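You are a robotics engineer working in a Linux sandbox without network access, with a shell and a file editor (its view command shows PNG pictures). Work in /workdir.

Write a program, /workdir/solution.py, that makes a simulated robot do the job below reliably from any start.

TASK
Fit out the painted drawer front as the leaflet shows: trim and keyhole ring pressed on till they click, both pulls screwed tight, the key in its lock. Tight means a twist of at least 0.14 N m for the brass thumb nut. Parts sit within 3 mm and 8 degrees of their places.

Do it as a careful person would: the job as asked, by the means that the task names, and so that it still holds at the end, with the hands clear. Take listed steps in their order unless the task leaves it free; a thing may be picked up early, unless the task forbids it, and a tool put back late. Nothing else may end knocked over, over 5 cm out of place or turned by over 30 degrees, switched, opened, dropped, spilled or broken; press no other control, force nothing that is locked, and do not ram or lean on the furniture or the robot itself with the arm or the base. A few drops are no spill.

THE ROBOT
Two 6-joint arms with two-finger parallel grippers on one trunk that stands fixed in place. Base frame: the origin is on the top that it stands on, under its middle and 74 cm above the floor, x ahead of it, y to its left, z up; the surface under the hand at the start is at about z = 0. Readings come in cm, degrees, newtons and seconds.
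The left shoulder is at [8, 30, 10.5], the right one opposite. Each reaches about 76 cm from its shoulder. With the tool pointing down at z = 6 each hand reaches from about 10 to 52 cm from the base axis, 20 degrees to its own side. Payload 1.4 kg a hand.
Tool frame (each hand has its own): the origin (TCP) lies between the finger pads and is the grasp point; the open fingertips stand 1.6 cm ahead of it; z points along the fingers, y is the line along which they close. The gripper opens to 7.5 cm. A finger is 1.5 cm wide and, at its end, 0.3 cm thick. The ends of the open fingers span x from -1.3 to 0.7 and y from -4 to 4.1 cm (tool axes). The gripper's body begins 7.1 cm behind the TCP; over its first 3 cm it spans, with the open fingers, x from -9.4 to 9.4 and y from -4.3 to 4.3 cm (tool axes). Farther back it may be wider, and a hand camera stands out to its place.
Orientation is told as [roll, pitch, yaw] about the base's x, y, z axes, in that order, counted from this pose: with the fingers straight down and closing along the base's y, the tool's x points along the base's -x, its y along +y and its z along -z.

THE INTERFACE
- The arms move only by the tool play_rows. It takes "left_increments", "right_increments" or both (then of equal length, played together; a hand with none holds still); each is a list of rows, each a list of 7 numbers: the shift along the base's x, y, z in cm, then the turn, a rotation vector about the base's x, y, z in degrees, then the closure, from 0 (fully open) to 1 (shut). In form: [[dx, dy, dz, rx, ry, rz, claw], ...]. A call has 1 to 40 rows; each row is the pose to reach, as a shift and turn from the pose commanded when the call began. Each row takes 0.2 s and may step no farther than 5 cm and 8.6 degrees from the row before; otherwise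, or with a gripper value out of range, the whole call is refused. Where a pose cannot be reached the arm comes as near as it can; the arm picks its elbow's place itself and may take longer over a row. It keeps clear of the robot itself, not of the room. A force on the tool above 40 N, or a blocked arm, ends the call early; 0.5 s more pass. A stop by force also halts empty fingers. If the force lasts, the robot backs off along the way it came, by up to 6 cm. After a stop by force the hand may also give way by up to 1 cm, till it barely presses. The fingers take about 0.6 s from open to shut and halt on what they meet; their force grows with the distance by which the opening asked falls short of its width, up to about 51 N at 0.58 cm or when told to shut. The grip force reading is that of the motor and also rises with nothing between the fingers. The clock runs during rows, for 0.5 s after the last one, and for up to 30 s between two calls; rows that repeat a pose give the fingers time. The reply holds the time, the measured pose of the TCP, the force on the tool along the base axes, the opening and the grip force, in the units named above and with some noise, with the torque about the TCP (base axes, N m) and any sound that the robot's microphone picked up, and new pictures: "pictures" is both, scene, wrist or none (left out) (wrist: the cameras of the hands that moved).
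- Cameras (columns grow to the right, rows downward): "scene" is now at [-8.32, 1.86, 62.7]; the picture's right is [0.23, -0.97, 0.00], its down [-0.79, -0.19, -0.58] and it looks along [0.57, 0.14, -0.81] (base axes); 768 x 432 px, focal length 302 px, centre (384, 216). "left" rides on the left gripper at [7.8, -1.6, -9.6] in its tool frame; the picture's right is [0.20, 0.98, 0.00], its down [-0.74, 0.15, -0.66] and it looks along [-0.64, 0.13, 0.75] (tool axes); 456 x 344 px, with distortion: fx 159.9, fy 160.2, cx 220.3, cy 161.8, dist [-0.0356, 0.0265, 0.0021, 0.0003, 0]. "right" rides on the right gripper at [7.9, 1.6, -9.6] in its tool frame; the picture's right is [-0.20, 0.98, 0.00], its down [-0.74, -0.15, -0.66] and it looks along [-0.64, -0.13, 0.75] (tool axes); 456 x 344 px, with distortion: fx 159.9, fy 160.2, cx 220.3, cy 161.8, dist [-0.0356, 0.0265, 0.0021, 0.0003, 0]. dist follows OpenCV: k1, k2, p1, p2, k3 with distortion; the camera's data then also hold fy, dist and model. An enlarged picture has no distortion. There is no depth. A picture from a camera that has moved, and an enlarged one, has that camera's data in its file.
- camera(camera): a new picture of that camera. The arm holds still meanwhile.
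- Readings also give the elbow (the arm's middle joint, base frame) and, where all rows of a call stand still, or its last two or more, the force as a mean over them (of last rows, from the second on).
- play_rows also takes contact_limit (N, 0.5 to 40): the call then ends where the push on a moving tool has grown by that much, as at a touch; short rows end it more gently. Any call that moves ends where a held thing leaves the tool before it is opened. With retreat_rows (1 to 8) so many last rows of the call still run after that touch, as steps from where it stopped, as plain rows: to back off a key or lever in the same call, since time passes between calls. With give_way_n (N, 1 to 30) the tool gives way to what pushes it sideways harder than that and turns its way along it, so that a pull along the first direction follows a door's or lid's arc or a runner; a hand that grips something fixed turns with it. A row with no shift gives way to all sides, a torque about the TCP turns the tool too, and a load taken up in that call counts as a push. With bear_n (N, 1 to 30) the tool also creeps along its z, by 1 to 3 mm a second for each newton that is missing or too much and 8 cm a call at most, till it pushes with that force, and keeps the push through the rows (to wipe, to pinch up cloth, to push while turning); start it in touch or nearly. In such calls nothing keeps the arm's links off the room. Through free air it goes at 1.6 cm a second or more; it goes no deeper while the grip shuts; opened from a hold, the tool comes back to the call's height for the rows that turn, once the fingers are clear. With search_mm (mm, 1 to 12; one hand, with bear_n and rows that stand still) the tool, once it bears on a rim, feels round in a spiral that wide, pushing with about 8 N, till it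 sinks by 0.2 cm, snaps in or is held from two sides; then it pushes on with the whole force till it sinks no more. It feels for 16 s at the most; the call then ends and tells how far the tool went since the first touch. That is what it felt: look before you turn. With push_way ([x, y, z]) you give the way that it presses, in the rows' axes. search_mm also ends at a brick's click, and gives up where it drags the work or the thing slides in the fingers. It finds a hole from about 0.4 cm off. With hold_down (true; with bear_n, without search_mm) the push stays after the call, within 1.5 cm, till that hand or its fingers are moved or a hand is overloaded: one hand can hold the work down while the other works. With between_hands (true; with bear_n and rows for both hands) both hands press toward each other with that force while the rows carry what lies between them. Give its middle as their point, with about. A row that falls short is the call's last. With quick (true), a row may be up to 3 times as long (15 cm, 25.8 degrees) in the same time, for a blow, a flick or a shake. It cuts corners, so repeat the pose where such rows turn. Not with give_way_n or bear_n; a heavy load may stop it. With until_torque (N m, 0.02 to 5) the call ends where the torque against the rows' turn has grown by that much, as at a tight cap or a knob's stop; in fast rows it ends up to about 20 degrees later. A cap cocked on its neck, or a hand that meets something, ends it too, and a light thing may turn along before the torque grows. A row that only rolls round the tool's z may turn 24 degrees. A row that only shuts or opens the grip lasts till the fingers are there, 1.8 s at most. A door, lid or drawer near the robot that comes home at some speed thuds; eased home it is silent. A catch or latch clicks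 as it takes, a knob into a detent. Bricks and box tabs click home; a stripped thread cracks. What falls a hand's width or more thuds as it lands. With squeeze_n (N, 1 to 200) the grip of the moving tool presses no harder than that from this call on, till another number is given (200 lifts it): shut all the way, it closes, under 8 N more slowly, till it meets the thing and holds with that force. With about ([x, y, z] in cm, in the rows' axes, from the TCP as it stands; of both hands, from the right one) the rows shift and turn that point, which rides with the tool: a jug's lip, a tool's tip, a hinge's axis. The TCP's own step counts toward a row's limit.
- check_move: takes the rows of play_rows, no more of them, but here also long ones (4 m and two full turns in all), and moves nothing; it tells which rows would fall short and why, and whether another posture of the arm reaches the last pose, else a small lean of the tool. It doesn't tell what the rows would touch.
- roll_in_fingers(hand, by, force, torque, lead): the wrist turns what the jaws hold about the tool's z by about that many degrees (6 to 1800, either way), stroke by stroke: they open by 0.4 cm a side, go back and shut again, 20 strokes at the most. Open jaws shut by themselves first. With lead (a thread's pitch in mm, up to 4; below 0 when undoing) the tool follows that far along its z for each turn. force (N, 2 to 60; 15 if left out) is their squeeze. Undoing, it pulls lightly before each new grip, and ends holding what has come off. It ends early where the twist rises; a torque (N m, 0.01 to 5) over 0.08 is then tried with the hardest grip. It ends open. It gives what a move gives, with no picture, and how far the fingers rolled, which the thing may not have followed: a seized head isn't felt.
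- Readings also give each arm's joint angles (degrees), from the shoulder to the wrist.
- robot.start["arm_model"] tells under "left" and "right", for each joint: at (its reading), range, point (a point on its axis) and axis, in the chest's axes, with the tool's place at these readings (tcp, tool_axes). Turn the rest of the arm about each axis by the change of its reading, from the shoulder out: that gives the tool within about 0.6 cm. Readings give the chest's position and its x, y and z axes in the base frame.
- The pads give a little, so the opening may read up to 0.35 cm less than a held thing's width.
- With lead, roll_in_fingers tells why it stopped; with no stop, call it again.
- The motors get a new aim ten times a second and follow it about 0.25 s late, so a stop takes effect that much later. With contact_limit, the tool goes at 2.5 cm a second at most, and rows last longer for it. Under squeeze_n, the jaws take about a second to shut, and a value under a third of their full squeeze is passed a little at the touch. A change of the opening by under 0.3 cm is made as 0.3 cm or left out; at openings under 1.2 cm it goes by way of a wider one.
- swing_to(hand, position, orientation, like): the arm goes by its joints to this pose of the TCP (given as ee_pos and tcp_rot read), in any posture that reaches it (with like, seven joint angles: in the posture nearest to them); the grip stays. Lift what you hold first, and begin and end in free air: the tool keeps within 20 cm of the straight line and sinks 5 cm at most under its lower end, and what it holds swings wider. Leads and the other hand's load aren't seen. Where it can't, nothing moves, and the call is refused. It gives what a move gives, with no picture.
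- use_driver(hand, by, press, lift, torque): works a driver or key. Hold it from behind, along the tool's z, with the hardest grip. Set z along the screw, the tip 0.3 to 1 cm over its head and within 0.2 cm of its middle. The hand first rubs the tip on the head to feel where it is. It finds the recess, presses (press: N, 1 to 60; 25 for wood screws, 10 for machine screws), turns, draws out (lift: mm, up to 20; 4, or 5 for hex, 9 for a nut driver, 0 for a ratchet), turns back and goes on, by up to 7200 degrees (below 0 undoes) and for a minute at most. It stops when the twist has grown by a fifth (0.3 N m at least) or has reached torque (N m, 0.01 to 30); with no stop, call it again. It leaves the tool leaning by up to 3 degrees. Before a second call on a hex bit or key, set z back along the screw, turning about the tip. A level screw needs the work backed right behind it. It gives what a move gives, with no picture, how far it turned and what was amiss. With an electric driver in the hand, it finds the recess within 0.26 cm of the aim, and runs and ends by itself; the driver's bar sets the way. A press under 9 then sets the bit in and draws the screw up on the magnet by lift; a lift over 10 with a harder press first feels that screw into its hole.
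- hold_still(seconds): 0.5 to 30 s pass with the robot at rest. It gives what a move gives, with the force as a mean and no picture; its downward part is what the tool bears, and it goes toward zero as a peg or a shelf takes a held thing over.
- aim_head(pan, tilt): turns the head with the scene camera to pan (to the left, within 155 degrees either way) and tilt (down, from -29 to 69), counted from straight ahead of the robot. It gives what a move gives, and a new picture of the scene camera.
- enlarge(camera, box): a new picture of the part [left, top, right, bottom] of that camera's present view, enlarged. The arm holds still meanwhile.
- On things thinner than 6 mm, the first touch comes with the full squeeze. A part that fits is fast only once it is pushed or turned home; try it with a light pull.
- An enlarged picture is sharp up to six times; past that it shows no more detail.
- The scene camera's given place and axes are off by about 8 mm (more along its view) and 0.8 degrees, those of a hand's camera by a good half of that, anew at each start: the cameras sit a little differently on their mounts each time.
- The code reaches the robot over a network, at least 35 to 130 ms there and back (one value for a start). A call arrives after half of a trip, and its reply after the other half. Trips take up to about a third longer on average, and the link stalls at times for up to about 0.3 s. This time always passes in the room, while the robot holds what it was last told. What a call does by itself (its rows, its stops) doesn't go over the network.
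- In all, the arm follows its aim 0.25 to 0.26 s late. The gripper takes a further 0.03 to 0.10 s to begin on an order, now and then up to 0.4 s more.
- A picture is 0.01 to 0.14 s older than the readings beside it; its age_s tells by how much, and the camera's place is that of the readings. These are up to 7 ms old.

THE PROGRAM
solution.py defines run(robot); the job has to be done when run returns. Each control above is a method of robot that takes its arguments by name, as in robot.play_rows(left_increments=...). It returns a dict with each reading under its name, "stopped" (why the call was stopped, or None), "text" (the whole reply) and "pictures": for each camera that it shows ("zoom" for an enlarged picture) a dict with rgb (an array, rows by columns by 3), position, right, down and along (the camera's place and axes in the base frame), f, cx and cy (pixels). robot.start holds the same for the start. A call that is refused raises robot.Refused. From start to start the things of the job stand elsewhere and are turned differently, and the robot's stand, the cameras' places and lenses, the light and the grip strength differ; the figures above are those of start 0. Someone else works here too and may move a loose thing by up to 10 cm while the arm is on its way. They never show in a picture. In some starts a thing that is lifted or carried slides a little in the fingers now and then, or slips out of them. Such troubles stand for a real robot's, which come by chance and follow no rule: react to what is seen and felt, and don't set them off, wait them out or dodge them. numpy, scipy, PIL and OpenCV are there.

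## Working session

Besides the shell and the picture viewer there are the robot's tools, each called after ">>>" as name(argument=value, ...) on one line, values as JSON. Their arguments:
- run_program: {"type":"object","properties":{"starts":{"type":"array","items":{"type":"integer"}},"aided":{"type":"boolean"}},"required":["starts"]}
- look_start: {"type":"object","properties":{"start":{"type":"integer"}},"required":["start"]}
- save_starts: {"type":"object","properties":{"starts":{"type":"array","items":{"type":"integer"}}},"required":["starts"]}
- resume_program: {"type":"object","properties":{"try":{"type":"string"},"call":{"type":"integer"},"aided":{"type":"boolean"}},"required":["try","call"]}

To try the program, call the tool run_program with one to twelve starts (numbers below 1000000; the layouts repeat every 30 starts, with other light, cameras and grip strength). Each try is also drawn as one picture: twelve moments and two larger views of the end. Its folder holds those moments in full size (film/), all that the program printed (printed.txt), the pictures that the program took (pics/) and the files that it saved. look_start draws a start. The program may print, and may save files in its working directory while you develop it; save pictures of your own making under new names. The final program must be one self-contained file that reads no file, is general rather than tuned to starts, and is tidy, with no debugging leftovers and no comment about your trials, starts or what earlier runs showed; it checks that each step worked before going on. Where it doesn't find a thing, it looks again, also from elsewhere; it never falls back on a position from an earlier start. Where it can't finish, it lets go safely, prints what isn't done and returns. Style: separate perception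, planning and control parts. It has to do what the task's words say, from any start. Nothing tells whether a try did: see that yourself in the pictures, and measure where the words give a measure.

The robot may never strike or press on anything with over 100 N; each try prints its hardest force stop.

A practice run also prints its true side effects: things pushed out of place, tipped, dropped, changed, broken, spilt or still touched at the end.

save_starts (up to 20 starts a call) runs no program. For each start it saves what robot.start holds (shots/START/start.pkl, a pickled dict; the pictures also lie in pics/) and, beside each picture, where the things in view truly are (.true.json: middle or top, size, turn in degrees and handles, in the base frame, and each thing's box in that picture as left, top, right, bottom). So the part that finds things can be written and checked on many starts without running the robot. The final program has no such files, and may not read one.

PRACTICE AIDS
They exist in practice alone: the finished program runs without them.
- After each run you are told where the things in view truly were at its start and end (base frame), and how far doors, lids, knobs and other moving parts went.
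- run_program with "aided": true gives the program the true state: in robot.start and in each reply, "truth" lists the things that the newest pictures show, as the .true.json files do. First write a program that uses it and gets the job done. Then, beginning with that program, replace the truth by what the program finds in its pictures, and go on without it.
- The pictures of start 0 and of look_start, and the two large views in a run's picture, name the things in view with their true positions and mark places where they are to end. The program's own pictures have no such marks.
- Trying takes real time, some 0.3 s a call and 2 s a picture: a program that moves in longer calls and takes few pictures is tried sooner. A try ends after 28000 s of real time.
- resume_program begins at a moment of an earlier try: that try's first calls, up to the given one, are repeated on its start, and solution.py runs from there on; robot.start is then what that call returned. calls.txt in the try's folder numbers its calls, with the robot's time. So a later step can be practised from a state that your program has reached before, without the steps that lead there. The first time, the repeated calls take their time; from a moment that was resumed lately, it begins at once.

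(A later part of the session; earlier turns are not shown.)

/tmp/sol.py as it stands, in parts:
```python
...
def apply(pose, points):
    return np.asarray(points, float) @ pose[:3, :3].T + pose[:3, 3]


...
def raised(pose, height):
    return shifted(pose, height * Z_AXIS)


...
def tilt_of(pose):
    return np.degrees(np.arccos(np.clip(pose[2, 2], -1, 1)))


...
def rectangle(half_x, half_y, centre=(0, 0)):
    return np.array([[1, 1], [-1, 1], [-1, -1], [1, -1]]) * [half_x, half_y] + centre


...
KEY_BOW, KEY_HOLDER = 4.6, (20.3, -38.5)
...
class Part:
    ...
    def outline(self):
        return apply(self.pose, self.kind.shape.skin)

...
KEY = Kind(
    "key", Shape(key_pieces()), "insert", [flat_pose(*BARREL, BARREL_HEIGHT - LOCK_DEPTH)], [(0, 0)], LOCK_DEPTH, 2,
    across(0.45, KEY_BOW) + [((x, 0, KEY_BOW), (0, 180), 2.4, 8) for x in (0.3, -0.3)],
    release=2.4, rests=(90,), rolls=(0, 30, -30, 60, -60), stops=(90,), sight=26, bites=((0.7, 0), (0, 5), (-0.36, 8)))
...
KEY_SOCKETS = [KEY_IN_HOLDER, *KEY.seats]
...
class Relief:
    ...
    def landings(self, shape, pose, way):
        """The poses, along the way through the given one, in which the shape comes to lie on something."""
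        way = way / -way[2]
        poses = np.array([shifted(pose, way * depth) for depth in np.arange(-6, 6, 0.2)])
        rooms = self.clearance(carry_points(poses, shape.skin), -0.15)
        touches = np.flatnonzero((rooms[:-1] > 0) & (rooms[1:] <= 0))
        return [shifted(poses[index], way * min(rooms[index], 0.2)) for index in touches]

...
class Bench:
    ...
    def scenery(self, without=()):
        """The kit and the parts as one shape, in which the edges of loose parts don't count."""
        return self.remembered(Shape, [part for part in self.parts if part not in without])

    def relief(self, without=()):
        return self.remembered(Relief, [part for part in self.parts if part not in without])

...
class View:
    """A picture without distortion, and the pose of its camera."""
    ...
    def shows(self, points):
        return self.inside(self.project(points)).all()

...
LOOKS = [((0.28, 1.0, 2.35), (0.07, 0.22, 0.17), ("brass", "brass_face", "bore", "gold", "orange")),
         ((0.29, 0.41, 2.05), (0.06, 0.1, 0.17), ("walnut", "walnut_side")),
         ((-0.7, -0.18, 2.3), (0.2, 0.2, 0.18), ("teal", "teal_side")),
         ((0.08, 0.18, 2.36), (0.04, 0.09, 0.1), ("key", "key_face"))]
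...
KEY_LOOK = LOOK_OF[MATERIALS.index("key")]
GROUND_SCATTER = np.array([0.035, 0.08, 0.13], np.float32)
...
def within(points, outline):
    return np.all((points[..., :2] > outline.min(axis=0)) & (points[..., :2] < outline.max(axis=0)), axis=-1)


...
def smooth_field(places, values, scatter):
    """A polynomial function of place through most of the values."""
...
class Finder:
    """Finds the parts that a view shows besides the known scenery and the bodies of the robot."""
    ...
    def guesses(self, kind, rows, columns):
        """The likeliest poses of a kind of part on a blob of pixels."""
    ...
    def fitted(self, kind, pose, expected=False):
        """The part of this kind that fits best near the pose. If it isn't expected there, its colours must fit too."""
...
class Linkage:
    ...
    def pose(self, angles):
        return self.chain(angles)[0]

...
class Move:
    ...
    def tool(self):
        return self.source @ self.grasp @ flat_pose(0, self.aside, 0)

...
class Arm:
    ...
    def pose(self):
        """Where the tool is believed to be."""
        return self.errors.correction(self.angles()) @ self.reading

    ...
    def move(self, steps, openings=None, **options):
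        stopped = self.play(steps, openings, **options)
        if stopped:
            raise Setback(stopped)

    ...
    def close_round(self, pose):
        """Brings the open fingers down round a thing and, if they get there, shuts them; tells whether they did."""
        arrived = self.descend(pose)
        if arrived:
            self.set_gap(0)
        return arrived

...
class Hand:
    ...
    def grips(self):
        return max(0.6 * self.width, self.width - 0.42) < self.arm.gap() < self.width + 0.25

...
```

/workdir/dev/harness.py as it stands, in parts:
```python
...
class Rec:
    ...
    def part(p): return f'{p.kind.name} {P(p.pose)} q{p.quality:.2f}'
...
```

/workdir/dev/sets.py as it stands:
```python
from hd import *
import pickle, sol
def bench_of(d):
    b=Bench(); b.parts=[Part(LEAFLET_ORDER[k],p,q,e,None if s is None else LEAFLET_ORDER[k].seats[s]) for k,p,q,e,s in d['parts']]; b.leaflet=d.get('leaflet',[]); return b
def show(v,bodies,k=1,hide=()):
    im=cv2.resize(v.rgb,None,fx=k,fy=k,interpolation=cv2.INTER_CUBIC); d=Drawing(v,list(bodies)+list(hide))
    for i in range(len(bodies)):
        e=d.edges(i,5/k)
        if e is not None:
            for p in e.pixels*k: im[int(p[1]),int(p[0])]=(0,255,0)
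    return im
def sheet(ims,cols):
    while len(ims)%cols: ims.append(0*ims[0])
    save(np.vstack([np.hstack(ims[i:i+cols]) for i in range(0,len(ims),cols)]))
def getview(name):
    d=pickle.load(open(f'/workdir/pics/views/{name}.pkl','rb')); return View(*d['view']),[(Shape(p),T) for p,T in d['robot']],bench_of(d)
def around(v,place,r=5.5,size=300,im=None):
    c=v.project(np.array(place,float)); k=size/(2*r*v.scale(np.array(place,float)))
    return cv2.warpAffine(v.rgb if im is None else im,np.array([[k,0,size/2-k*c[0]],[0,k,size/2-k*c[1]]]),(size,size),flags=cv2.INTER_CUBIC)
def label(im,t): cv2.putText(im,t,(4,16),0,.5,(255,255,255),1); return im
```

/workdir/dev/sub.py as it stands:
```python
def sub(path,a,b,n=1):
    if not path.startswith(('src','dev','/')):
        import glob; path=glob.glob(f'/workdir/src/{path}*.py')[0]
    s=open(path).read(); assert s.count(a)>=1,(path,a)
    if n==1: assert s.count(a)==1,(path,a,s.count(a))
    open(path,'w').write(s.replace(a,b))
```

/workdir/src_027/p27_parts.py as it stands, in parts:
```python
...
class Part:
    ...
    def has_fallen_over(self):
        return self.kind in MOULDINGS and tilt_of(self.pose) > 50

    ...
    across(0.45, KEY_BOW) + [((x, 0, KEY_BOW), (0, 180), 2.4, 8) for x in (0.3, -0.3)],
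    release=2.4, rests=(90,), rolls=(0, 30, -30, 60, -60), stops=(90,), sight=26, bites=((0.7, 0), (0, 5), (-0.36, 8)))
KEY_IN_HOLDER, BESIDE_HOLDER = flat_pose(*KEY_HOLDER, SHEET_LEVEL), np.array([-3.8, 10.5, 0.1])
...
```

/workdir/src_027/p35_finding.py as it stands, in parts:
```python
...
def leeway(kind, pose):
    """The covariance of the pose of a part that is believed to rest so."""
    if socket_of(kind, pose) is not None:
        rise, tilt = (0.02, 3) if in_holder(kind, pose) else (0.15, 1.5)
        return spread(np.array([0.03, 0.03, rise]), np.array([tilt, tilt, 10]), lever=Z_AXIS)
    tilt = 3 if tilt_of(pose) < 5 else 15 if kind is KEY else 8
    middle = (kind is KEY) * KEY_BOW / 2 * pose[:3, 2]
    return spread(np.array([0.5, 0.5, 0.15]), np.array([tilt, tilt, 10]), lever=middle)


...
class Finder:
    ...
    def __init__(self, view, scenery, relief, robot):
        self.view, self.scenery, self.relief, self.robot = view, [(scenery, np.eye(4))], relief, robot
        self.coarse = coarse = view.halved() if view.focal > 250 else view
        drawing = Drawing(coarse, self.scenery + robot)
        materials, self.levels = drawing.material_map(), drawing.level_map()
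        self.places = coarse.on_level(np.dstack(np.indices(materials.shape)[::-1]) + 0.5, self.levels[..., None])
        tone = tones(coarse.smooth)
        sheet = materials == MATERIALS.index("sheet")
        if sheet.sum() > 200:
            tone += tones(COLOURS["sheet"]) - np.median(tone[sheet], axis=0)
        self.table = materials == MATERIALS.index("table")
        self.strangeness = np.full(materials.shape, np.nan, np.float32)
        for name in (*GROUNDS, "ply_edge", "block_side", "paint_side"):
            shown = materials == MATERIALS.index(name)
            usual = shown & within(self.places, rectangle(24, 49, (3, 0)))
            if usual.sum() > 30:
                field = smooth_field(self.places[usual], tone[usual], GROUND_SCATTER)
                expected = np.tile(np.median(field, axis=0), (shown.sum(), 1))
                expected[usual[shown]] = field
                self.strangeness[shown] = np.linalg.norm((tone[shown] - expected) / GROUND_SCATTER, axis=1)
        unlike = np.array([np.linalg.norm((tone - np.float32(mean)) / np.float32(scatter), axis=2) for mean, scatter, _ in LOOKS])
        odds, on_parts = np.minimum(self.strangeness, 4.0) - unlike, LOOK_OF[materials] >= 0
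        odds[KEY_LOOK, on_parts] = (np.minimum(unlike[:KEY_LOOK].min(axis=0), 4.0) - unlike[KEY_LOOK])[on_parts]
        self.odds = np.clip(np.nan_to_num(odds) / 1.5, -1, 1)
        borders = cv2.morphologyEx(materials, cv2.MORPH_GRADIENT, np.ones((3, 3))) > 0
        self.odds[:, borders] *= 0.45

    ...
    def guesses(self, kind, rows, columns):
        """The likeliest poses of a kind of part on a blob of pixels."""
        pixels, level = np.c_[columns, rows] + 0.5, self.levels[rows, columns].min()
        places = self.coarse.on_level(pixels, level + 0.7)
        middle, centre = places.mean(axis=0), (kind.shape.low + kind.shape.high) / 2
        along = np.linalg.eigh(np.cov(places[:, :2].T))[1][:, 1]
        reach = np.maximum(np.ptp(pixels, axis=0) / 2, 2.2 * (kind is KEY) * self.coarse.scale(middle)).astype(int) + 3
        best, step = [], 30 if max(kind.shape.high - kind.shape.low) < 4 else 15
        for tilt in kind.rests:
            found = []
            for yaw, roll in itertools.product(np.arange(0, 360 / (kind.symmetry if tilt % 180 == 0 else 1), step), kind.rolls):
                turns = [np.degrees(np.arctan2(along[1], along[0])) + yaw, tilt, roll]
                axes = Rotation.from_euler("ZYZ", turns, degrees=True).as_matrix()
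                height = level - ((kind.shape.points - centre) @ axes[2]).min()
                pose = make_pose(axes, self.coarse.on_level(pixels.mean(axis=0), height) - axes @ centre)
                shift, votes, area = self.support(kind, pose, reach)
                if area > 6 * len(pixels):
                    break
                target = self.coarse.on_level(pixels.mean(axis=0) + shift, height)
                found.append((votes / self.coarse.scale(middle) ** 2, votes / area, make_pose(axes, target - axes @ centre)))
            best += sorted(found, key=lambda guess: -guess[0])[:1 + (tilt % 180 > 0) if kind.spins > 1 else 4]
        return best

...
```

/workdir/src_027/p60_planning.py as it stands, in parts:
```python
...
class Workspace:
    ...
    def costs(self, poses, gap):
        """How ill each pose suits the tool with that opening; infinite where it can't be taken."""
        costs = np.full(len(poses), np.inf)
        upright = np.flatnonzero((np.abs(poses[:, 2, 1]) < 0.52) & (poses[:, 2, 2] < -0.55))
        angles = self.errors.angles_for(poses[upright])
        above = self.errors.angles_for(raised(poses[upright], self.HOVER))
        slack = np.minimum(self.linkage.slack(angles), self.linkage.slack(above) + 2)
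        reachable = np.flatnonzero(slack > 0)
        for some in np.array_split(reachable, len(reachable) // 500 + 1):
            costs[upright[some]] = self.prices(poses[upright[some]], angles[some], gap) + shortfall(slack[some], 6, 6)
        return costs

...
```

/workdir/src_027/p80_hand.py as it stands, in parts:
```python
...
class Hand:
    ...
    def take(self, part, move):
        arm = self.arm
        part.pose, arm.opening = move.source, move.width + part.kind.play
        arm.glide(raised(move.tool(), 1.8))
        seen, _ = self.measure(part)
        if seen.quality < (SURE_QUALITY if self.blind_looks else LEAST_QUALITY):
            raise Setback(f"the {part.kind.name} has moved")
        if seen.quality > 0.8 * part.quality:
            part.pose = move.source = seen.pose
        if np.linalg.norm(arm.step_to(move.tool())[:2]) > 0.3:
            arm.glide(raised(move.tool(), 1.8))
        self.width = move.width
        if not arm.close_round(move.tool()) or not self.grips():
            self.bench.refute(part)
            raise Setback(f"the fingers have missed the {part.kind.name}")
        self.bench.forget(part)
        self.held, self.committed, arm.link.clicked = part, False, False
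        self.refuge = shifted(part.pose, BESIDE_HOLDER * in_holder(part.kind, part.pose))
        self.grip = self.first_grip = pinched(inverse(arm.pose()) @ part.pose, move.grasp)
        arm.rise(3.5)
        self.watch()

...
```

View /workdir/pics/o.png

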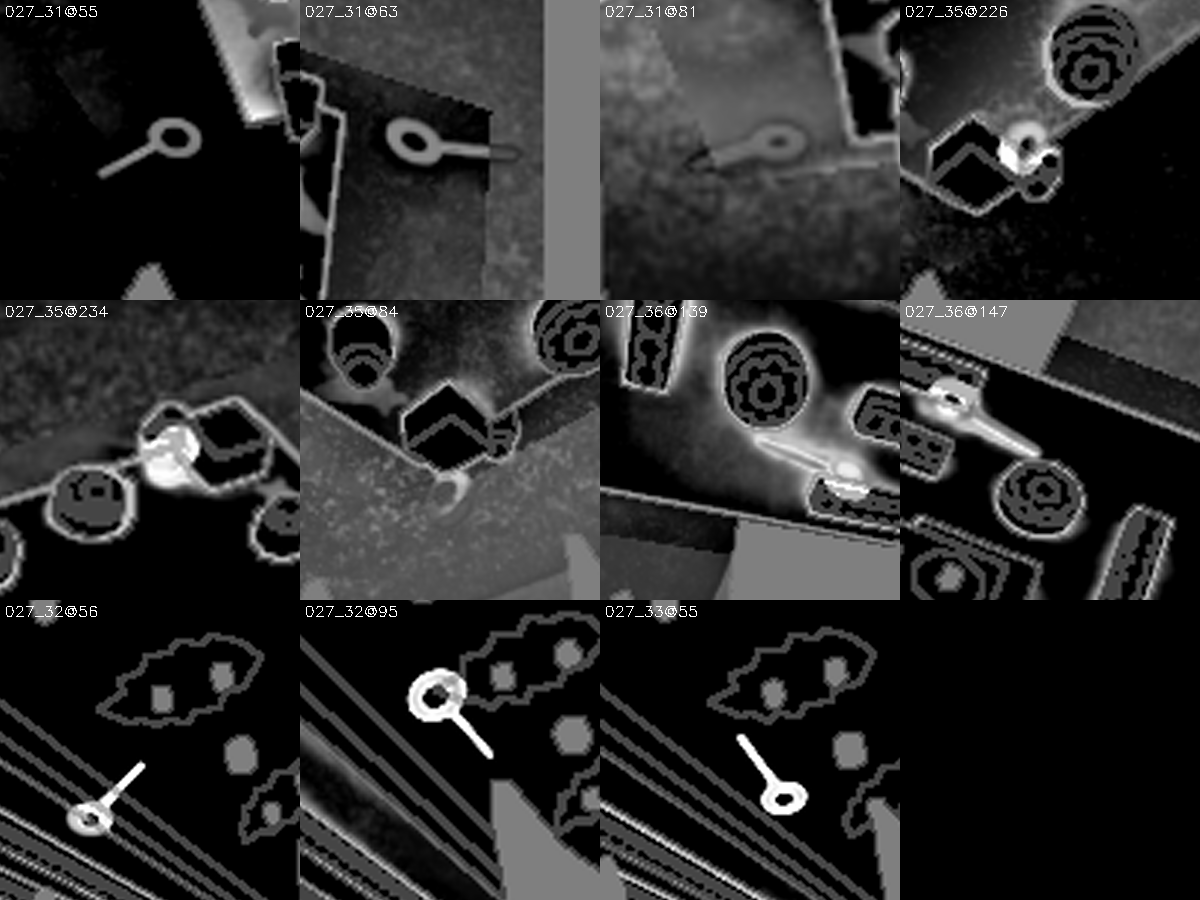

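```bash
cd /workdir/dev; cat sub.py; cat > t2.py <<'E'
from sub import sub
sub('p35','((0.08, 0.18, 2.36), (0.04, 0.09, 0.1), ("key", "key_face"))]','((0.0, 0.03, 2.43), (0.04, 0.09, 0.15), ("key", "key_face"))]')
sub('p35','''def smooth_field(places, values, scatter):
    """A polynomial function of place through most of the values."""
    x, y = ((places[:, :2] - places[:, :2].mean(axis=0)) / (places[:, :2].std(axis=0) + 2)).T.astype(np.float32)
    terms = np.stack([np.ones_like(x), x, y, x * x, x * y, y * y, x ** 3, x ** 4], axis=1)
    middle, some = np.median(values, axis=0), slice(None, None, len(x) // 2000 + 1)
''','''def smooth_field(places, values, scatter, usual):
    """A polynomial function of place through most of the usual values, which stays level beyond them."""
    places = np.clip(places[:, :2], places[usual, :2].min(axis=0), places[usual, :2].max(axis=0))
    x, y = ((places - places[usual].mean(axis=0)) / (places[usual].std(axis=0) + 2)).T.astype(np.float32)
    terms = np.stack([np.ones_like(x), x, y, x * x, x * y, y * y, x ** 3, x ** 4], axis=1)
    middle, some = np.median(values[usual], axis=0), np.flatnonzero(usual)[::usual.sum() // 2000 + 1]
''')
sub('p35','''            usual = shown & within(self.places, rectangle(24, 49, (3, 0)))
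            if usual.sum() > 30:
                field = smooth_field(self.places[usual], tone[usual], GROUND_SCATTER)
                expected = np.tile(np.median(field, axis=0), (shown.sum(), 1))
                expected[usual[shown]] = field
''','''            usual = within(self.places[shown], rectangle(24, 49, (3, 0)))
            if usual.sum() > 30:
                expected = smooth_field(self.places[shown], tone[shown], GROUND_SCATTER, usual)
''')
E
python3 t2.py
cat > keytest2.py <<'E'
from sets import *
import time
search=sol.Finder.search
sol.Finder.search=lambda s,kinds,*a: search(s,[KEY],*a)
names=sorted((os.path.basename(f)[:-4] for f in glob.glob('../pics/views/027_3[1-6]*.pkl')),key=lambda n:(n[:6],int(n[7:])))
if len(sys.argv)>1: names=names[int(sys.argv[1])::2]
for n in names:
    v,r,b=getview(n); b.parts=[p for p in b.parts if p.kind is not KEY]; b.refuted=[]
    t=time.time(); f=Finder(v,b.scenery(),b.relief(),r)
    th=search(f,[KEY],[p for p in (Part(KEY,s) for s in KEY_SOCKETS) if v.shows(p.outline())])
    print(n,'s%.0f'%v.focal,'%.0fs'%(time.time()-t),*['%s t%.0f r%.0f q%.2f'%(p.middle().round(1),tilt_of(p.pose),np.degrees(np.arcsin(p.pose[2,1])),p.quality) for p in (x[0] for x in th) if p.quality>.3])
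E
(python3 keytest2.py 0 > /tmp/a & python3 keytest2.py 1 > /tmp/b; wait); cat /tmp/a /tmp/b | sort -t@ -k1,1 -k2,2n | sed 's/  */ /g' | cut -c5-170
```

```text
def sub(path,a,b,n=1):
    if not path.startswith(('src','dev','/')):
        import glob; path=glob.glob(f'/workdir/src/{path}*.py')[0]
    s=open(path).read(); assert s.count(a)>=1,(path,a)
    if n==1: assert s.count(a)==1,(path,a,s.count(a))
    open(path,'w').write(s.replace(a,b))Traceback (most recent call last):
Traceback (most recent call last):
  File "/workdir/dev/keytest2.py", line 5, in <module>
    names=sorted((os.path.basename(f)[:-4] for f in glob.glob('../pics/views/027_3[1-6]*.pkl')),key=lambda n:(n[:6],int(n[7:])))
  File "/workdir/dev/keytest2.py", line 5, in <genexpr>
    names=sorted((os.path.basename(f)[:-4] for f in glob.glob('../pics/views/027_3[1-6]*.pkl')),key=lambda n:(n[:6],int(n[7:])))
                  ^^
NameError: name 'os' is not defined. Did you forget to import 'os'?
  File "/workdir/dev/keytest2.py", line 5, in <module>
    names=sorted((os.path.basename(f)[:-4] for f in glob.glob('../pics/views/027_3[1-6]*.pkl')),key=lambda n:(n[:6],int(n[7:])))
  File "/workdir/dev/keytest2.py", line 5, in <genexpr>
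    names=sorted((os.path.basename(f)[:-4] for f in glob.glob('../pics/views/027_3[1-6]*.pkl')),key=lambda n:(n[:6],int(n[7:])))
                  ^^
NameError: name 'os' is not defined. Did you forget to import 'os'?
```

```bash
cd /workdir/dev; sed -i 's/^import pickle, sol$/import pickle, sol, os, sys/' sets.py; (python3 keytest2.py 0 > /tmp/a & python3 keytest2.py 1 > /tmp/b; wait); cat /tmp/a /tmp/b | sort -t@ -k1,1 -k2,2n | sed 's/  */ /g' | cut -c5-170
```

```text
31@55 s320 1s [ 23.6 -47. -3. ] t80 r9 q0.55
31@63 s867 2s [ 22.6 -47.4 -2.3] t95 r-67 q0.35
31@69 s320 1s [ 23.4 -46.3 -3. ] t74 r3 q0.42
31@75 s320 1s [ 22.6 -46. -2.3] t90 r-77 q0.37
31@81 s320 1s [ 22.5 -47.3 -2.3] t92 r55 q0.48
31@88 s320 0s
31@94 s320 1s
31@100 s320 1s
32@56 s320 1s [ 6.6 -2.6 0.7] t93 r1 q0.53 [0.4 0. 1.8] t1 r-1 q0.43
32@60 s648 0s [ 6.9 -2.3 0.2] t90 r-0 q0.73
32@80 s745 1s [ 4.9 -6.9 0.5] t96 r-6 q0.64
32@95 s320 1s [ 4.8 -7.4 0.3] t90 r-1 q0.31 [0.4 0. 1.8] t1 r-0 q0.46
32@99 s729 0s
32@115 s320 1s [ 3.2 -3.9 0.3] t89 r1 q0.69 [ 0.5 -0. 1.8] t2 r0 q0.38
32@120 s948 1s
33@55 s320 1s [ 4.2 -1.2 0.2] t90 r-3 q0.73 [ 0.4 -0. 1.7] t0 r-0 q0.39
35@84 s320 1s [ 20.3 -38.6 0.9] t4 r3 q0.58
35@92 s929 1s [ 20.3 -38.5 0.9] t0 r-0 q0.59 [0.4 0. 1.6] t1 r-0 q0.31
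35@98 s320 1s [ 20.2 -38.6 0.9] t3 r2 q0.78
35@104 s320 1s [ 20.3 -38.6 0.9] t2 r1 q0.62
35@110 s320 1s [ 20.2 -38.6 0.9] t3 r2 q0.81
35@113 s901 0s
35@117 s320 1s [ 20.2 -38.6 0.9] t4 r3 q0.53
35@125 s320 1s [ 23.3 -40.8 -0.4] t89 r41 q0.50 [ 20.2 -38.6 0.9] t4 r3 q0.56
35@131 s320 0s [ 26.5 -50. -2.7] t96 r33 q0.32 [ 20.2 -38.5 0.9] t2 r1 q0.56
35@137 s320 1s [ 20.2 -38.6 0.9] t3 r2 q0.82
35@145 s320 1s [ 20.3 -38.6 0.9] t3 r2 q0.72
35@151 s320 1s [ 20.3 -38.5 0.9] t0 r0 q0.52 [0.4 0. 1.8] t1 r-0 q0.31
35@158 s320 1s [ 20.3 -38.5 0.9] t2 r1 q0.45
35@165 s320 0s
35@171 s320 1s [ 0.3 -0. 1.5] t2 r-1 q0.33
35@177 s320 1s
35@184 s320 0s
35@190 s320 0s
35@196 s320 1s [-20.2 -5.7 -2.2] t95 r60 q0.31 [0.4 0. 1.7] t0 r-0 q0.31
35@202 s320 1s [ 20.2 -38.5 0.9] t2 r1 q0.70
35@226 s320 1s
35@234 s929 2s [0.4 0. 1.6] t1 r-0 q0.32
35@240 s320 1s
36@139 s320 1s
36@147 s945 3s
36@153 s320 1s
36@156 s693 0s
36@160 s320 1s [ 17.4 -21.4 -1.2] t83 r52 q0.30
36@168 s320 1s
36@172 s938 0s
36@201 s935 1s
36@204 s921 1s
```

```bash
cd /workdir/dev; cat > t.py <<'E'
from sets import *
C=[('027_31@55',(23.5,-47.1,-3.1)),('027_31@63',(23.5,-47.1,-3.1)),('027_31@69',(23.5,-47.1,-3.1)),('027_31@81',(23.5,-47.1,-3.1)),
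('027_32@56',(6.9,-2.3,0)),('027_32@60',(6.9,-2.3,0)),('027_32@80',(4.9,-6.9,0)),('027_32@95',(4.9,-7,0)),('027_32@99',(4.9,-7,0)),('027_32@115',(3.2,-3.9,0)),('027_32@120',(3.2,-3.9,0)),('027_33@55',(4.2,-1.2,0))]
ims=[]
for n,p in C:
    v,r,b=getview(n); b.parts=[q for q in b.parts if q.kind is not KEY]; f=Finder(v,b.scenery(),b.relief(),r)
    th=[t[0] for t in f.search([KEY])]
    v2=View(cv2.resize(v.rgb,None,fx=2,fy=2,interpolation=cv2.INTER_CUBIC),2*v.focal,2*v.centre,v.pose)
    im=show(v2,[(KEY.shape,t.pose) for t in th],1) if th else v2.rgb
    ims.append(label(around(v2,p,4.5,im=im),n+' '+' '.join('%.2f'%t.quality for t in th)))
sheet(ims,4)
E
python3 t.py
```

```text
(no output)
```

View /workdir/pics/o.png

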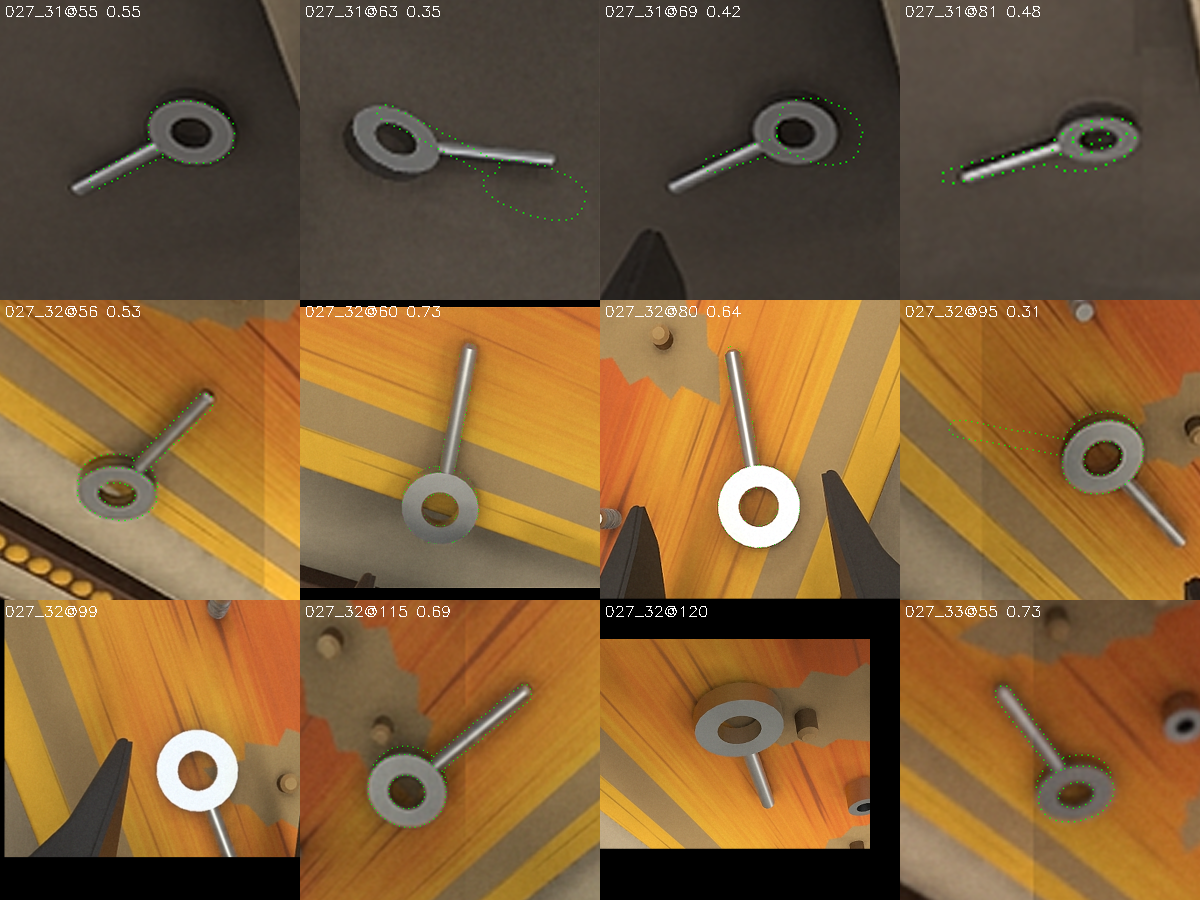

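```bash
cd /workdir; grep -E "plan key|descend|set_gap|SETBACK|HEARD|measure|watch" runs/027_start32/trace.txt | awk '$1>56' | sed -E 's/\[ +/[/g; s/ +\]/]/g; s/([^0-9])0\.([0-9])/\1.\2/g; s/loc\[[^]]*\]//; s/ F\[.*gap/ gap/; s/  +/ /g' | awk '{$2="";$3="";print}' | cut -c1-200 | head -40; echo; grep -E "plan key|descend|set_gap|SETBACK|HEARD|measure|watch" runs/027_start33/trace.txt | awk '$1>55' | sed -E 's/\[ +/[/g; s/ +\]/]/g; s/([^0-9])0\.([0-9])/\1.\2/g; s/loc\[[^]]*\]//; s/ F\[.*gap/ gap/; s/  +/ /g' | awk '{$2="";$3="";print}' | cut -c1-200 | head -22
```

```text
57   plan key [4.12 -2.69 .35] y144 t91 q.69 left cost 57.3 take [8.65 -2.02 1.62] y9 l1 -> STOP [3.55 -4.49 .35] y-60 t90 [5.83 -8.43 1.7] y-60 l0 1.8s
60   measure m.94 -> key [4.05 -2.76 .25] y-80 t90 q.73 d [-.08 -.08 -.09 -.9 -1.17 .49]
60   plan key [4.05 -2.76 .25] y-80 t90 q.73 left cost 55.0 take [8.54 -2.04 1.6] y9 l0 -> STOP [3.55 -4.49 .35] y-60 t90 [5.83 -8.43 1.7] y-60 l0 1.8s
63   measure m.93 -> key [4.07 -2.76 .2] y32 t90 q.74 d [.02 .01 -.05 .3 -.35 -.05]
65   descend True miss [-.02 -.08 -.07] gap3.8 g.5 s[0. 0. 0.]
66   set_gap .00 [8.57 -2.1 1.51] y9 l1 gap2.24 g50.5 s[-.04 -.02 .01]
69   watch m.93 dH [.03 .04 .02 -.08 .16 -.33] m.72/.72/.00
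72   watch m.90 dH [.05 -.01 -.01 .04 -.02 -.41] m.80/.82/.00 err [.21 -.06 3.56 -.41 -.23 -.02]
75   set_gap 4.80 [5.75 -8.37 1.52] y-59 l0 gap4.86 g.1 s[.04 -.01 .11]
77   plan key [3.55 -4.49 .35] y-60 t90 q1.00 right cost 37.1 take [6.26 -9.18 1.8] y-60 l38 -> seat [.4 0. -1.2] y0 t0 [-1.05 0. 4.22] y0 l52 1.7s
80   measure m.91 -> key [3.44 -4.43 .23] y-99 t89 q.88 d [-.11 .06 -.12 -1.02 .16 .23]
80   plan key [3.44 -4.43 .23] y-99 t89 q.88 right cost 35.0 take [6.17 -9.08 1.75] y-60 l37 -> seat [.4 0. -1.2] y0 t0 [-1.05 0. 4.22] y0 l52 1.7s
83   measure m.88 -> key [3.44 -4.43 .24] y-9 t89 q.93 d [0. -0. .01 .85 -1.27 .13]
86   descend True miss [-.02 -.04 .17] gap3.76 g.1 s[0. 0. 0.]
87   HEARD None stopped in row 2 (right hand): the held thing left the tool; the commanded pose is now the measured one
87   set_gap .00 [6.16 -9.08 1.83] y-59 l37 gap.0 g38.3 s[0. 0. 0.]
87   SETBACK the fingers have missed the key
88   set_gap 1.00 [6.17 -9.12 1.81] y-59 l37 gap.99 g.0 s[-.01 .04 .02]
96   plan key [1.6 -10.03 .2] y79 t89 q.44 left cost 38.0 take [4.17 -5.28 1.74] y62 l37 -> seat [.4 0. -1.2] y0 t0 [-1.05 0. 4.22] y0 l52 1.6s
99   measure m.93 -> key [1.5 -9.93 .11] y80 t87 q.57 d [-.1 .1 -.1 2.39 -.32 -1.6]
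99   plan key [1.5 -9.93 .12] y80 t87 q.57 left cost 35.3 take [4.26 -5.2 1.76] y61 l42 -> seat [.4 0. -1.2] y0 t0 [-.93 0. 4.36] y0 l45 1.6s
102   measure m.95 -> key [1.5 -9.94 .05] y121 t87 q.58 d [-.01 -0. -.07 1.94 3.66 .35]
105   descend True miss [.13 -.19 .37] gap3.84 g.1 s[0. 0. 0.]
106   set_gap .00 [4.09 -5.07 2.19] y68 l43 gap.0 g34.5 s[.37 -.36 -.15]
106   SETBACK the fingers have missed the key
108   set_gap 1.00 [3.96 -4.94 2.21] y66 l42 gap.99 g.1 s[.04 -.05 .03]
117   plan key [3.6 -1.03 .22] y-67 t89 q.81 right cost 42.0 take [2.82 -6.45 1.71] y82 l36 -> seat [.4 0. -1.2] y0 t0 [-.99 0. 4.3] y180 l52 1.7s
120   measure m.93 -> key [3.55 -1.01 .25] y82 t90 q.89 d [-.05 .02 .03 1.47 .42 1.04]
121   plan key [3.55 -1.01 .29] y82 t90 q.89 right cost 40.3 take [2.88 -6.48 1.64] y83 l38 -> seat [.4 0. -1.2] y0 t0 [-.99 0. 4.3] y180 l52 1.7s
124   measure m.86 -> key [3.55 -.95 .24] y34 t90 q.88 d [-.01 .06 -.04 -.11 -.34 .12]
125   descend True miss [.04 .04 .01] gap3.8 g.1 s[0. 0. 0.]
126   set_gap .00 [2.93 -6.34 1.62] y84 l38 gap2.24 g50.2 s[-.02 -.04 -.01]
129   watch m.93 dH [0. -.08 .01 .19 .26 .02] m.94/.00/.00
132   watch m.83 dH [.01 .01 -.05 .03 .08 0.] m.88/.00/.00 err [.43 -.04 4.28 .37 1.02 -.64]
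135   watch m.89 dH [-0. -0. -.01 -.1 .13 -.03] m.93/.00/.00 err [.06 .05 2.29 .07 .5 .14]
138   watch m.89 dH [0. -.01 .01 -.01 -.02 .01] m.95/.00/.00 err [.02 .1 2.37 -.22 -.15 .14]
141   watch m.89 dH [-0. 0. -.01 -.01 -.04 .01] m.95/.00/.00 err [-.02 -.03 2.33 .03 -.26 .15]
145   watch m.90 dH [.03 .01 .03 .1 -.39 -.01] m.96/.00/.00 err [-.04 -.04 .69 .31 -.73 .41]
154   set_gap 4.80 [-.79 -.16 3.69] y-179 l54 gap4.86 g.1 s[.05 .04 .42]
157   measure m.91 -> key [.33 .04 -1.21] y0 t4 q.91 d [-.07 .04 -.01 -.74 4.42 .22]

56   plan key [3.76 -4.13 .2] y24 t89 q.82 left cost 37.2 take [4.55 1.2 1.76] y80 l36 -> seat [.4 0. -1.2] y0 t0 [-1.05 0. 4.22] y0 l52 1.8s
59   measure m.94 -> key [3.62 -4.19 .22] y57 t88 q.90 d [-.15 -.06 .02 .7 1.03 -1.22]
59   plan key [3.62 -4.19 .22] y57 t88 q.90 left cost 34.7 take [4.55 1.1 1.83] y79 l36 -> seat [.4 0. -1.2] y0 t0 [-1.05 0. 4.22] y0 l52 1.7s
62   measure m.93 -> key [3.63 -4.2 .22] y160 t89 q.84 d [.02 -.01 .01 .41 6.24 .58]
63   descend True miss [-.13 -.05 -0.] gap3.8 g.1 s[0. 0. 0.]
64   set_gap .00 [4.55 1.02 1.77] y84 l37 gap2.24 g54.8 s[0. .02 -.01]
67   watch m.93 dH [-.05 .16 0. -.24 .1 -.98] m.80/.00/.00
70   watch m.92 dH [-.04 0. 0. -0. 1.13 -.02] m.73/.74/.00 err [-.51 .64 4.37 1.29 2.9 -.58]
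73   watch m.85 dH [-.03 -.01 -0. -.07 .5 -.03] m.71/.71/.00 err [.1 -.1 2.37 .01 .56 .08]
76   watch m.84 dH [.06 -0. -0. .05 -.58 .02] m.73/.73/.00 err [.14 -.09 2.28 -.06 -.85 -0.]
79   watch m.84 dH [-.04 .01 .01 .02 .35 .01] m.71/.72/.00 err [-.05 -.05 2.5 .01 .03 -.13]
83   watch m.81 dH [.1 -.01 -0. -.02 -1.02 .03] m.49/.50/.00 err [.02 .03 .57 .26 -.85 -.17]
89   set_gap 4.80 [-.81 .06 3.65] y1 l54 gap4.84 g.1 s[-.03 -.03 .27]
92   measure m.84 -> key [.36 -.03 -1.15] y-3 t4 q.74 d [-.04 -.03 .05 .26 3.54 -2.99]
```

```bash
cd /workdir/dev; cat > t2.py <<'E'
from sub import sub
sub('p35','''        best, step = [], 30 if max(kind.shape.high - kind.shape.low) < 4 else 15
        for tilt in kind.rests:
            found = []
            for yaw, roll in itertools.product(np.arange(0, 360 / (kind.symmetry if tilt % 180 == 0 else 1), step), kind.rolls):
''','''        best, step = [], 30 if max(kind.shape.high - kind.shape.low) < 4 else 10 if kind is KEY else 15
        for tilt, roll in itertools.product(kind.rests, kind.rolls):
            found = []
            for yaw in np.arange(0, 360 / (kind.symmetry if tilt % 180 == 0 else 1), step):
''')
sub('p35','''                if area > 6 * len(pixels):
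''','''                if area > 6 * len(pixels) and kind is not KEY:
''')
sub('p35','''    tilt = 3 if tilt_of(pose) < 5 else 15 if kind is KEY else 8
''','''    tilt = (3 if abs(pose[2, 0]) > 0.99 else 15) if kind is KEY else 3 if tilt_of(pose) < 5 else 8
''')
sub('p35','''        odds, on_parts = np.minimum''','''        glaring = tone[..., 2] > LOOKS[KEY_LOOK][0][2]
        unlike[KEY_LOOK, glaring] = np.linalg.norm((tone[glaring] - LOOKS[KEY_LOOK][0])[:, :2] / LOOKS[KEY_LOOK][1][:2], axis=1)
        odds, on_parts = np.minimum''')
sub('p27','rolls=(0, 30, -30, 60, -60)','rolls=(0, 20, -20, 50, -50)')
sub('p60','(np.abs(poses[:, 2, 1]) < 0.52)','(np.abs(poses[:, 2, 1]) < 0.72)')
sub('p27','tilt_of(self.pose) > 50','tilt_of(self.pose) > 45')
sub('p80','''        self.width = move.width
        if not arm.close_round(move.tool()) or not self.grips():
''','''        self.width, is_thin = move.width, np.ptp(part.outline()[:, 2]) < 0.8
        if not arm.close_round(raised(move.tool(), -0.3 * is_thin)) or not self.grips():
''')
E
python3 t2.py; (python3 keytest2.py 0 > /tmp/a & python3 keytest2.py 1 > /tmp/b; wait); cat /tmp/a /tmp/b | sort -t@ -k1,1 -k2,2n | sed 's/  */ /g' | cut -c5-170 | grep -v "35@1[0-9]"
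```

```text
31@55 s320 2s [ 27.7 -25.4 0.4] t94 r-58 q0.42 [ 23.6 -47.2 -3.1] t91 r-1 q0.74
31@63 s867 4s [-16.8 49.8 -2.3] t89 r-59 q0.31 [-25.2 -19.6 -2.2] t68 r-65 q0.39 [ 23.2 -46.9 -2.8] t90 r0 q0.66 [-27.6 -14. -2.4] t96 r50 q0.39
31@69 s320 2s [ 22.7 -46.2 -2.3] t81 r41 q0.37
31@75 s320 2s [ 23. -45.9 -2.7] t77 r20 q0.38 [ 29.6 -25.4 2.8] t94 r-64 q0.48
31@81 s320 1s [ 22.3 -46.9 -2.3] t87 r41 q0.66
31@88 s320 0s
31@94 s320 1s
31@100 s320 1s
32@56 s320 2s [ 7. -2.2 0.2] t91 r1 q0.57 [0.4 0. 1.8] t1 r-1 q0.43
32@60 s648 1s [ 6.9 -2.3 0.2] t90 r-0 q0.73
32@80 s745 1s [ 4.9 -6.9 0.5] t96 r-5 q0.73
32@95 s320 2s [ 2.9 -7.7 0.6] t91 r1 q0.40 [0.4 0. 1.8] t1 r-0 q0.46
32@99 s729 1s [ 5.5 -5.9 0.5] t92 r2 q0.59
32@115 s320 1s [ 3.2 -3.9 0.3] t89 r1 q0.69 [ 0.5 -0. 1.8] t2 r0 q0.38
32@120 s948 1s
33@55 s320 1s [ 4.2 -1.3 0.3] t88 r-0 q0.71 [ 0.4 -0. 1.7] t0 r-0 q0.39
35@84 s320 1s [ 20.3 -38.6 0.9] t4 r3 q0.58
35@92 s929 2s [ 20.3 -38.5 0.9] t0 r-0 q0.59 [0.4 0. 1.6] t1 r-0 q0.31
35@98 s320 1s [ 20.2 -38.6 0.9] t3 r2 q0.78
35@202 s320 1s [ 20.2 -38.5 0.9] t2 r1 q0.70
35@226 s320 1s [ 29.6 -14.3 0.5] t86 r-63 q0.30
35@234 s929 2s [ 19.6 -34. 0.1] t90 r-57 q0.47 [0.4 0. 1.6] t1 r-0 q0.32
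35@240 s320 1s [ 28.6 -14.7 3.4] t84 r-71 q0.46
36@139 s320 1s [ 30.1 -23.4 1.1] t81 r-66 q0.41
36@147 s945 4s [ 4.9 36.7 -0.9] t89 r-58 q0.32
36@153 s320 1s
36@156 s693 1s
36@160 s320 2s [ 17.8 -21.4 -0.8] t78 r72 q0.36
36@168 s320 1s [ 27.9 -24. 1.7] t94 r-63 q0.34
36@172 s938 1s
36@201 s935 3s
36@204 s921 3s
```

```bash
cd /workdir/dev; cat > t.py <<'E'
from sets import *
for n,p in [('027_32@95',(4.9,-7,0)),('027_31@69',(23.5,-47.1,-3.1)),('027_31@81',(23.5,-47.1,-3.1))]:
    v,r,b=getview(n); b.parts=[q for q in b.parts if q.kind is not KEY]; f=Finder(v,b.scenery(),b.relief(),r)
    def explain(kinds,rows,columns):
        c=f.places[rows,columns].mean(0)
        if np.linalg.norm(c[:2]-p[:2])<4:
            print(n,'blob',len(rows),c.round(1),'level',f.levels[rows,columns].min())
            for area,share,pose in f.guesses(KEY,rows,columns)[:8]:
                L=f.relief.landings(KEY.shape,pose,pose[:3,3]-v.pose[:3,3])
                print('  %.1f %.2f'%(area,share),apply(pose,[0,0,KEY_BOW]).round(1),pose[:3,2].round(2),'r%.0f'%np.degrees(np.arcsin(pose[2,1])),[(round(l[2,3],2),round(x.quality,2),round(x.evidence,2),v.shows(x.outline())) for l in L for x in [f.fitted(KEY,l)]])
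        return []
    f.explain=explain; f.search([KEY])
E
python3 t.py | sed 's/np.float64//g; s/np.True_/T/g; s/np.False_/F/g; s/  */ /g'
```

```text
027_32@95 blob 478 [ 3.5 -5.8 -0. ] level 0.0
 2.3 0.39 [ 3.8 -5.8 0.3] [0.38 0.92 0. ] r0 [((0.25), (0.36), (0.79), T)]
 2.0 0.35 [ 3.8 -5.9 0.3] [0.54 0.84 0. ] r-0 [((0.25), (0.3), (0.6), T)]
 1.9 0.30 [ 3.7 -5.9 0.3] [-0.61 0.79 0. ] r0 [((0.25), (0.31), (0.8), T)]
 1.8 0.31 [ 3.9 -5.9 0.3] [0.68 0.74 0. ] r-0 [((0.25), (0.2), (0.4), T)]
 2.1 0.34 [ 3.7 -5.9 0.6] [0.38 0.92 0. ] r20 [((1.45), (0.31), (0.43), T), ((0.64), (0.4), (0.85), T)]
 1.8 0.31 [ 3.7 -6.1 0.6] [0.54 0.84 0. ] r20 [((0.64), (0.3), (0.6), T)]
 1.6 0.29 [ 3.6 -6. 0.6] [0.22 0.98 0. ] r20 [((0.64), (0.24), (0.53), T)]
 1.6 0.27 [ 3.7 -6. 0.6] [0.68 0.74 0. ] r20 [((0.64), (0.15), (0.28), T)]
027_31@69 blob 57 [ 23.2 -46.5 -3.4] level -3.4
 1.3 0.79 [ 22.6 -44.9 -3.2] [-0.37 0.93 0. ] r-0 [((-3.15), (0.35), (0.16), T)]
 1.1 0.63 [ 23.2 -44.7 -3.2] [-0.2 0.98 0. ] r-0 [((-3.15), (0.3), (0.15), T)]
 1.0 0.52 [ 24.3 -43.4 -3.2] [0.14 0.99 0. ] r0 [((-3.15), (0.18), (0.07), T)]
 0.9 0.67 [ 21.5 -43.9 -3.2] [-0.53 0.85 0. ] r0 [((-3.15), (0.22), (0.07), T)]
 1.3 0.80 [ 22.3 -44.8 -2.8] [-0.37 0.93 0. ] r20 [((-2.76), (0.38), (0.17), T)]
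 1.1 0.62 [ 22.8 -44.6 -2.8] [-0.2 0.98 0. ] r20 [((-2.76), (0.39), (0.14), T)]
 1.0 0.50 [ 24. -43.3 -2.8] [0.14 0.99 0. ] r20 [((-2.76), (0.3), (0.09), T)]
 1.0 0.44 [ 23.3 -43. -2.8] [-0.03 1. 0. ] r20 [((-1.95), (0.19), (0.06), T), ((-2.76), (0.17), (0.06), T)]
027_31@69 blob 37 [ 24. -45.3 -3.4] level -3.4
 1.1 0.61 [ 22.9 -44.9 -3.2] [-0.29 0.96 0. ] r-0 [((-3.15), (0.38), (0.17), T)]
 1.1 0.69 [ 22.4 -45. -3.2] [-0.45 0.89 0. ] r-0 [((-3.15), (0.35), (0.16), T)]
 1.1 0.81 [ 21.2 -44.1 -3.2] [-0.6 0.8 0. ] r0 [((-3.15), (0.26), (0.09), T)]
 1.1 0.58 [ 23.9 -43.1 -3.2] [0.06 1. 0. ] r0 [((-1.75), (0.18), (0.06), T), ((-3.15), (0.17), (0.05), T)]
 1.2 0.78 [ 22.6 -44.8 -2.8] [-0.29 0.96 -0. ] r20 [((-2.76), (0.37), (0.16), T)]
 1.2 0.67 [ 22.1 -44.8 -2.8] [-0.45 0.89 0. ] r20 [((-2.76), (0.44), (0.2), T)]
 1.1 0.56 [ 23.6 -43. -2.8] [0.06 1. 0. ] r20 [((-2.76), (0.22), (0.08), T)]
 1.0 0.79 [ 20.9 -44. -2.8] [-0.6 0.8 0. ] r20 [((-2.76), (0.29), (0.09), T)]
027_31@81 blob 47 [ 23.7 -45.8 -3.4] level -3.4
 1.9 0.85 [ 23.3 -44.8 -3.2] [-0.2 0.98 0. ] r-0 [((-3.15), (0.56), (0.65), T)]
 1.8 0.77 [ 23.5 -43.3 -3.2] [-0.02 1. 0. ] r-0 [((-1.75), (0.48), (0.4), T), ((-3.15), (0.45), (0.39), T)]
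 1.7 0.91 [ 22.5 -44.8 -3.2] [-0.36 0.93 0. ] r0 [((-3.15), (0.55), (0.59), T)]
 1.6 0.82 [ 21.5 -44.3 -3.2] [-0.52 0.85 0. ] r0 [((-3.15), (0.39), (0.23), T)]
 1.9 0.85 [ 22.7 -44.7 -2.8] [-0.2 0.98 0. ] r20 [((-2.76), (0.59), (0.62), T)]
 1.8 0.79 [ 22.8 -43.2 -2.8] [-0.02 1. -0. ] r20 [((-1.58), (0.47), (0.37), T), ((-2.76), (0.48), (0.36), T)]
 1.8 0.85 [ 21.9 -44.7 -2.8] [-0.36 0.93 0. ] r20 [((-2.76), (0.65), (0.76), T)]
 1.6 0.81 [ 21. -44. -2.8] [-0.52 0.85 0. ] r20 [((-2.76), (0.43), (0.33), T)]
```

```bash
cd /workdir/dev; cat > t.py <<'E'
from sets import *
ims=[]
for n,p in [('027_32@95',(4.9,-5,0)),('027_31@69',(23.5,-47.1,-3.1)),('027_31@81',(23.5,-47.1,-3.1))]:
    v,r,b=getview(n); b.parts=[q for q in b.parts if q.kind is not KEY]; f=Finder(v,b.scenery(),b.relief(),r)
    im=show(v,[(b.scenery(),np.eye(4))],1,r)
    ims+= [label(around(v,p,8,400,im=im),n), cv2.cvtColor((127+127*around(f.coarse,p,8,400,im=f.odds[KEY_LOOK]).clip(-1,1)).astype('u1'),cv2.COLOR_GRAY2RGB)]
sheet([ims[i] for i in (0,2,4,1,3,5)],3)
E
python3 t.py
```

```text
(no output)
```

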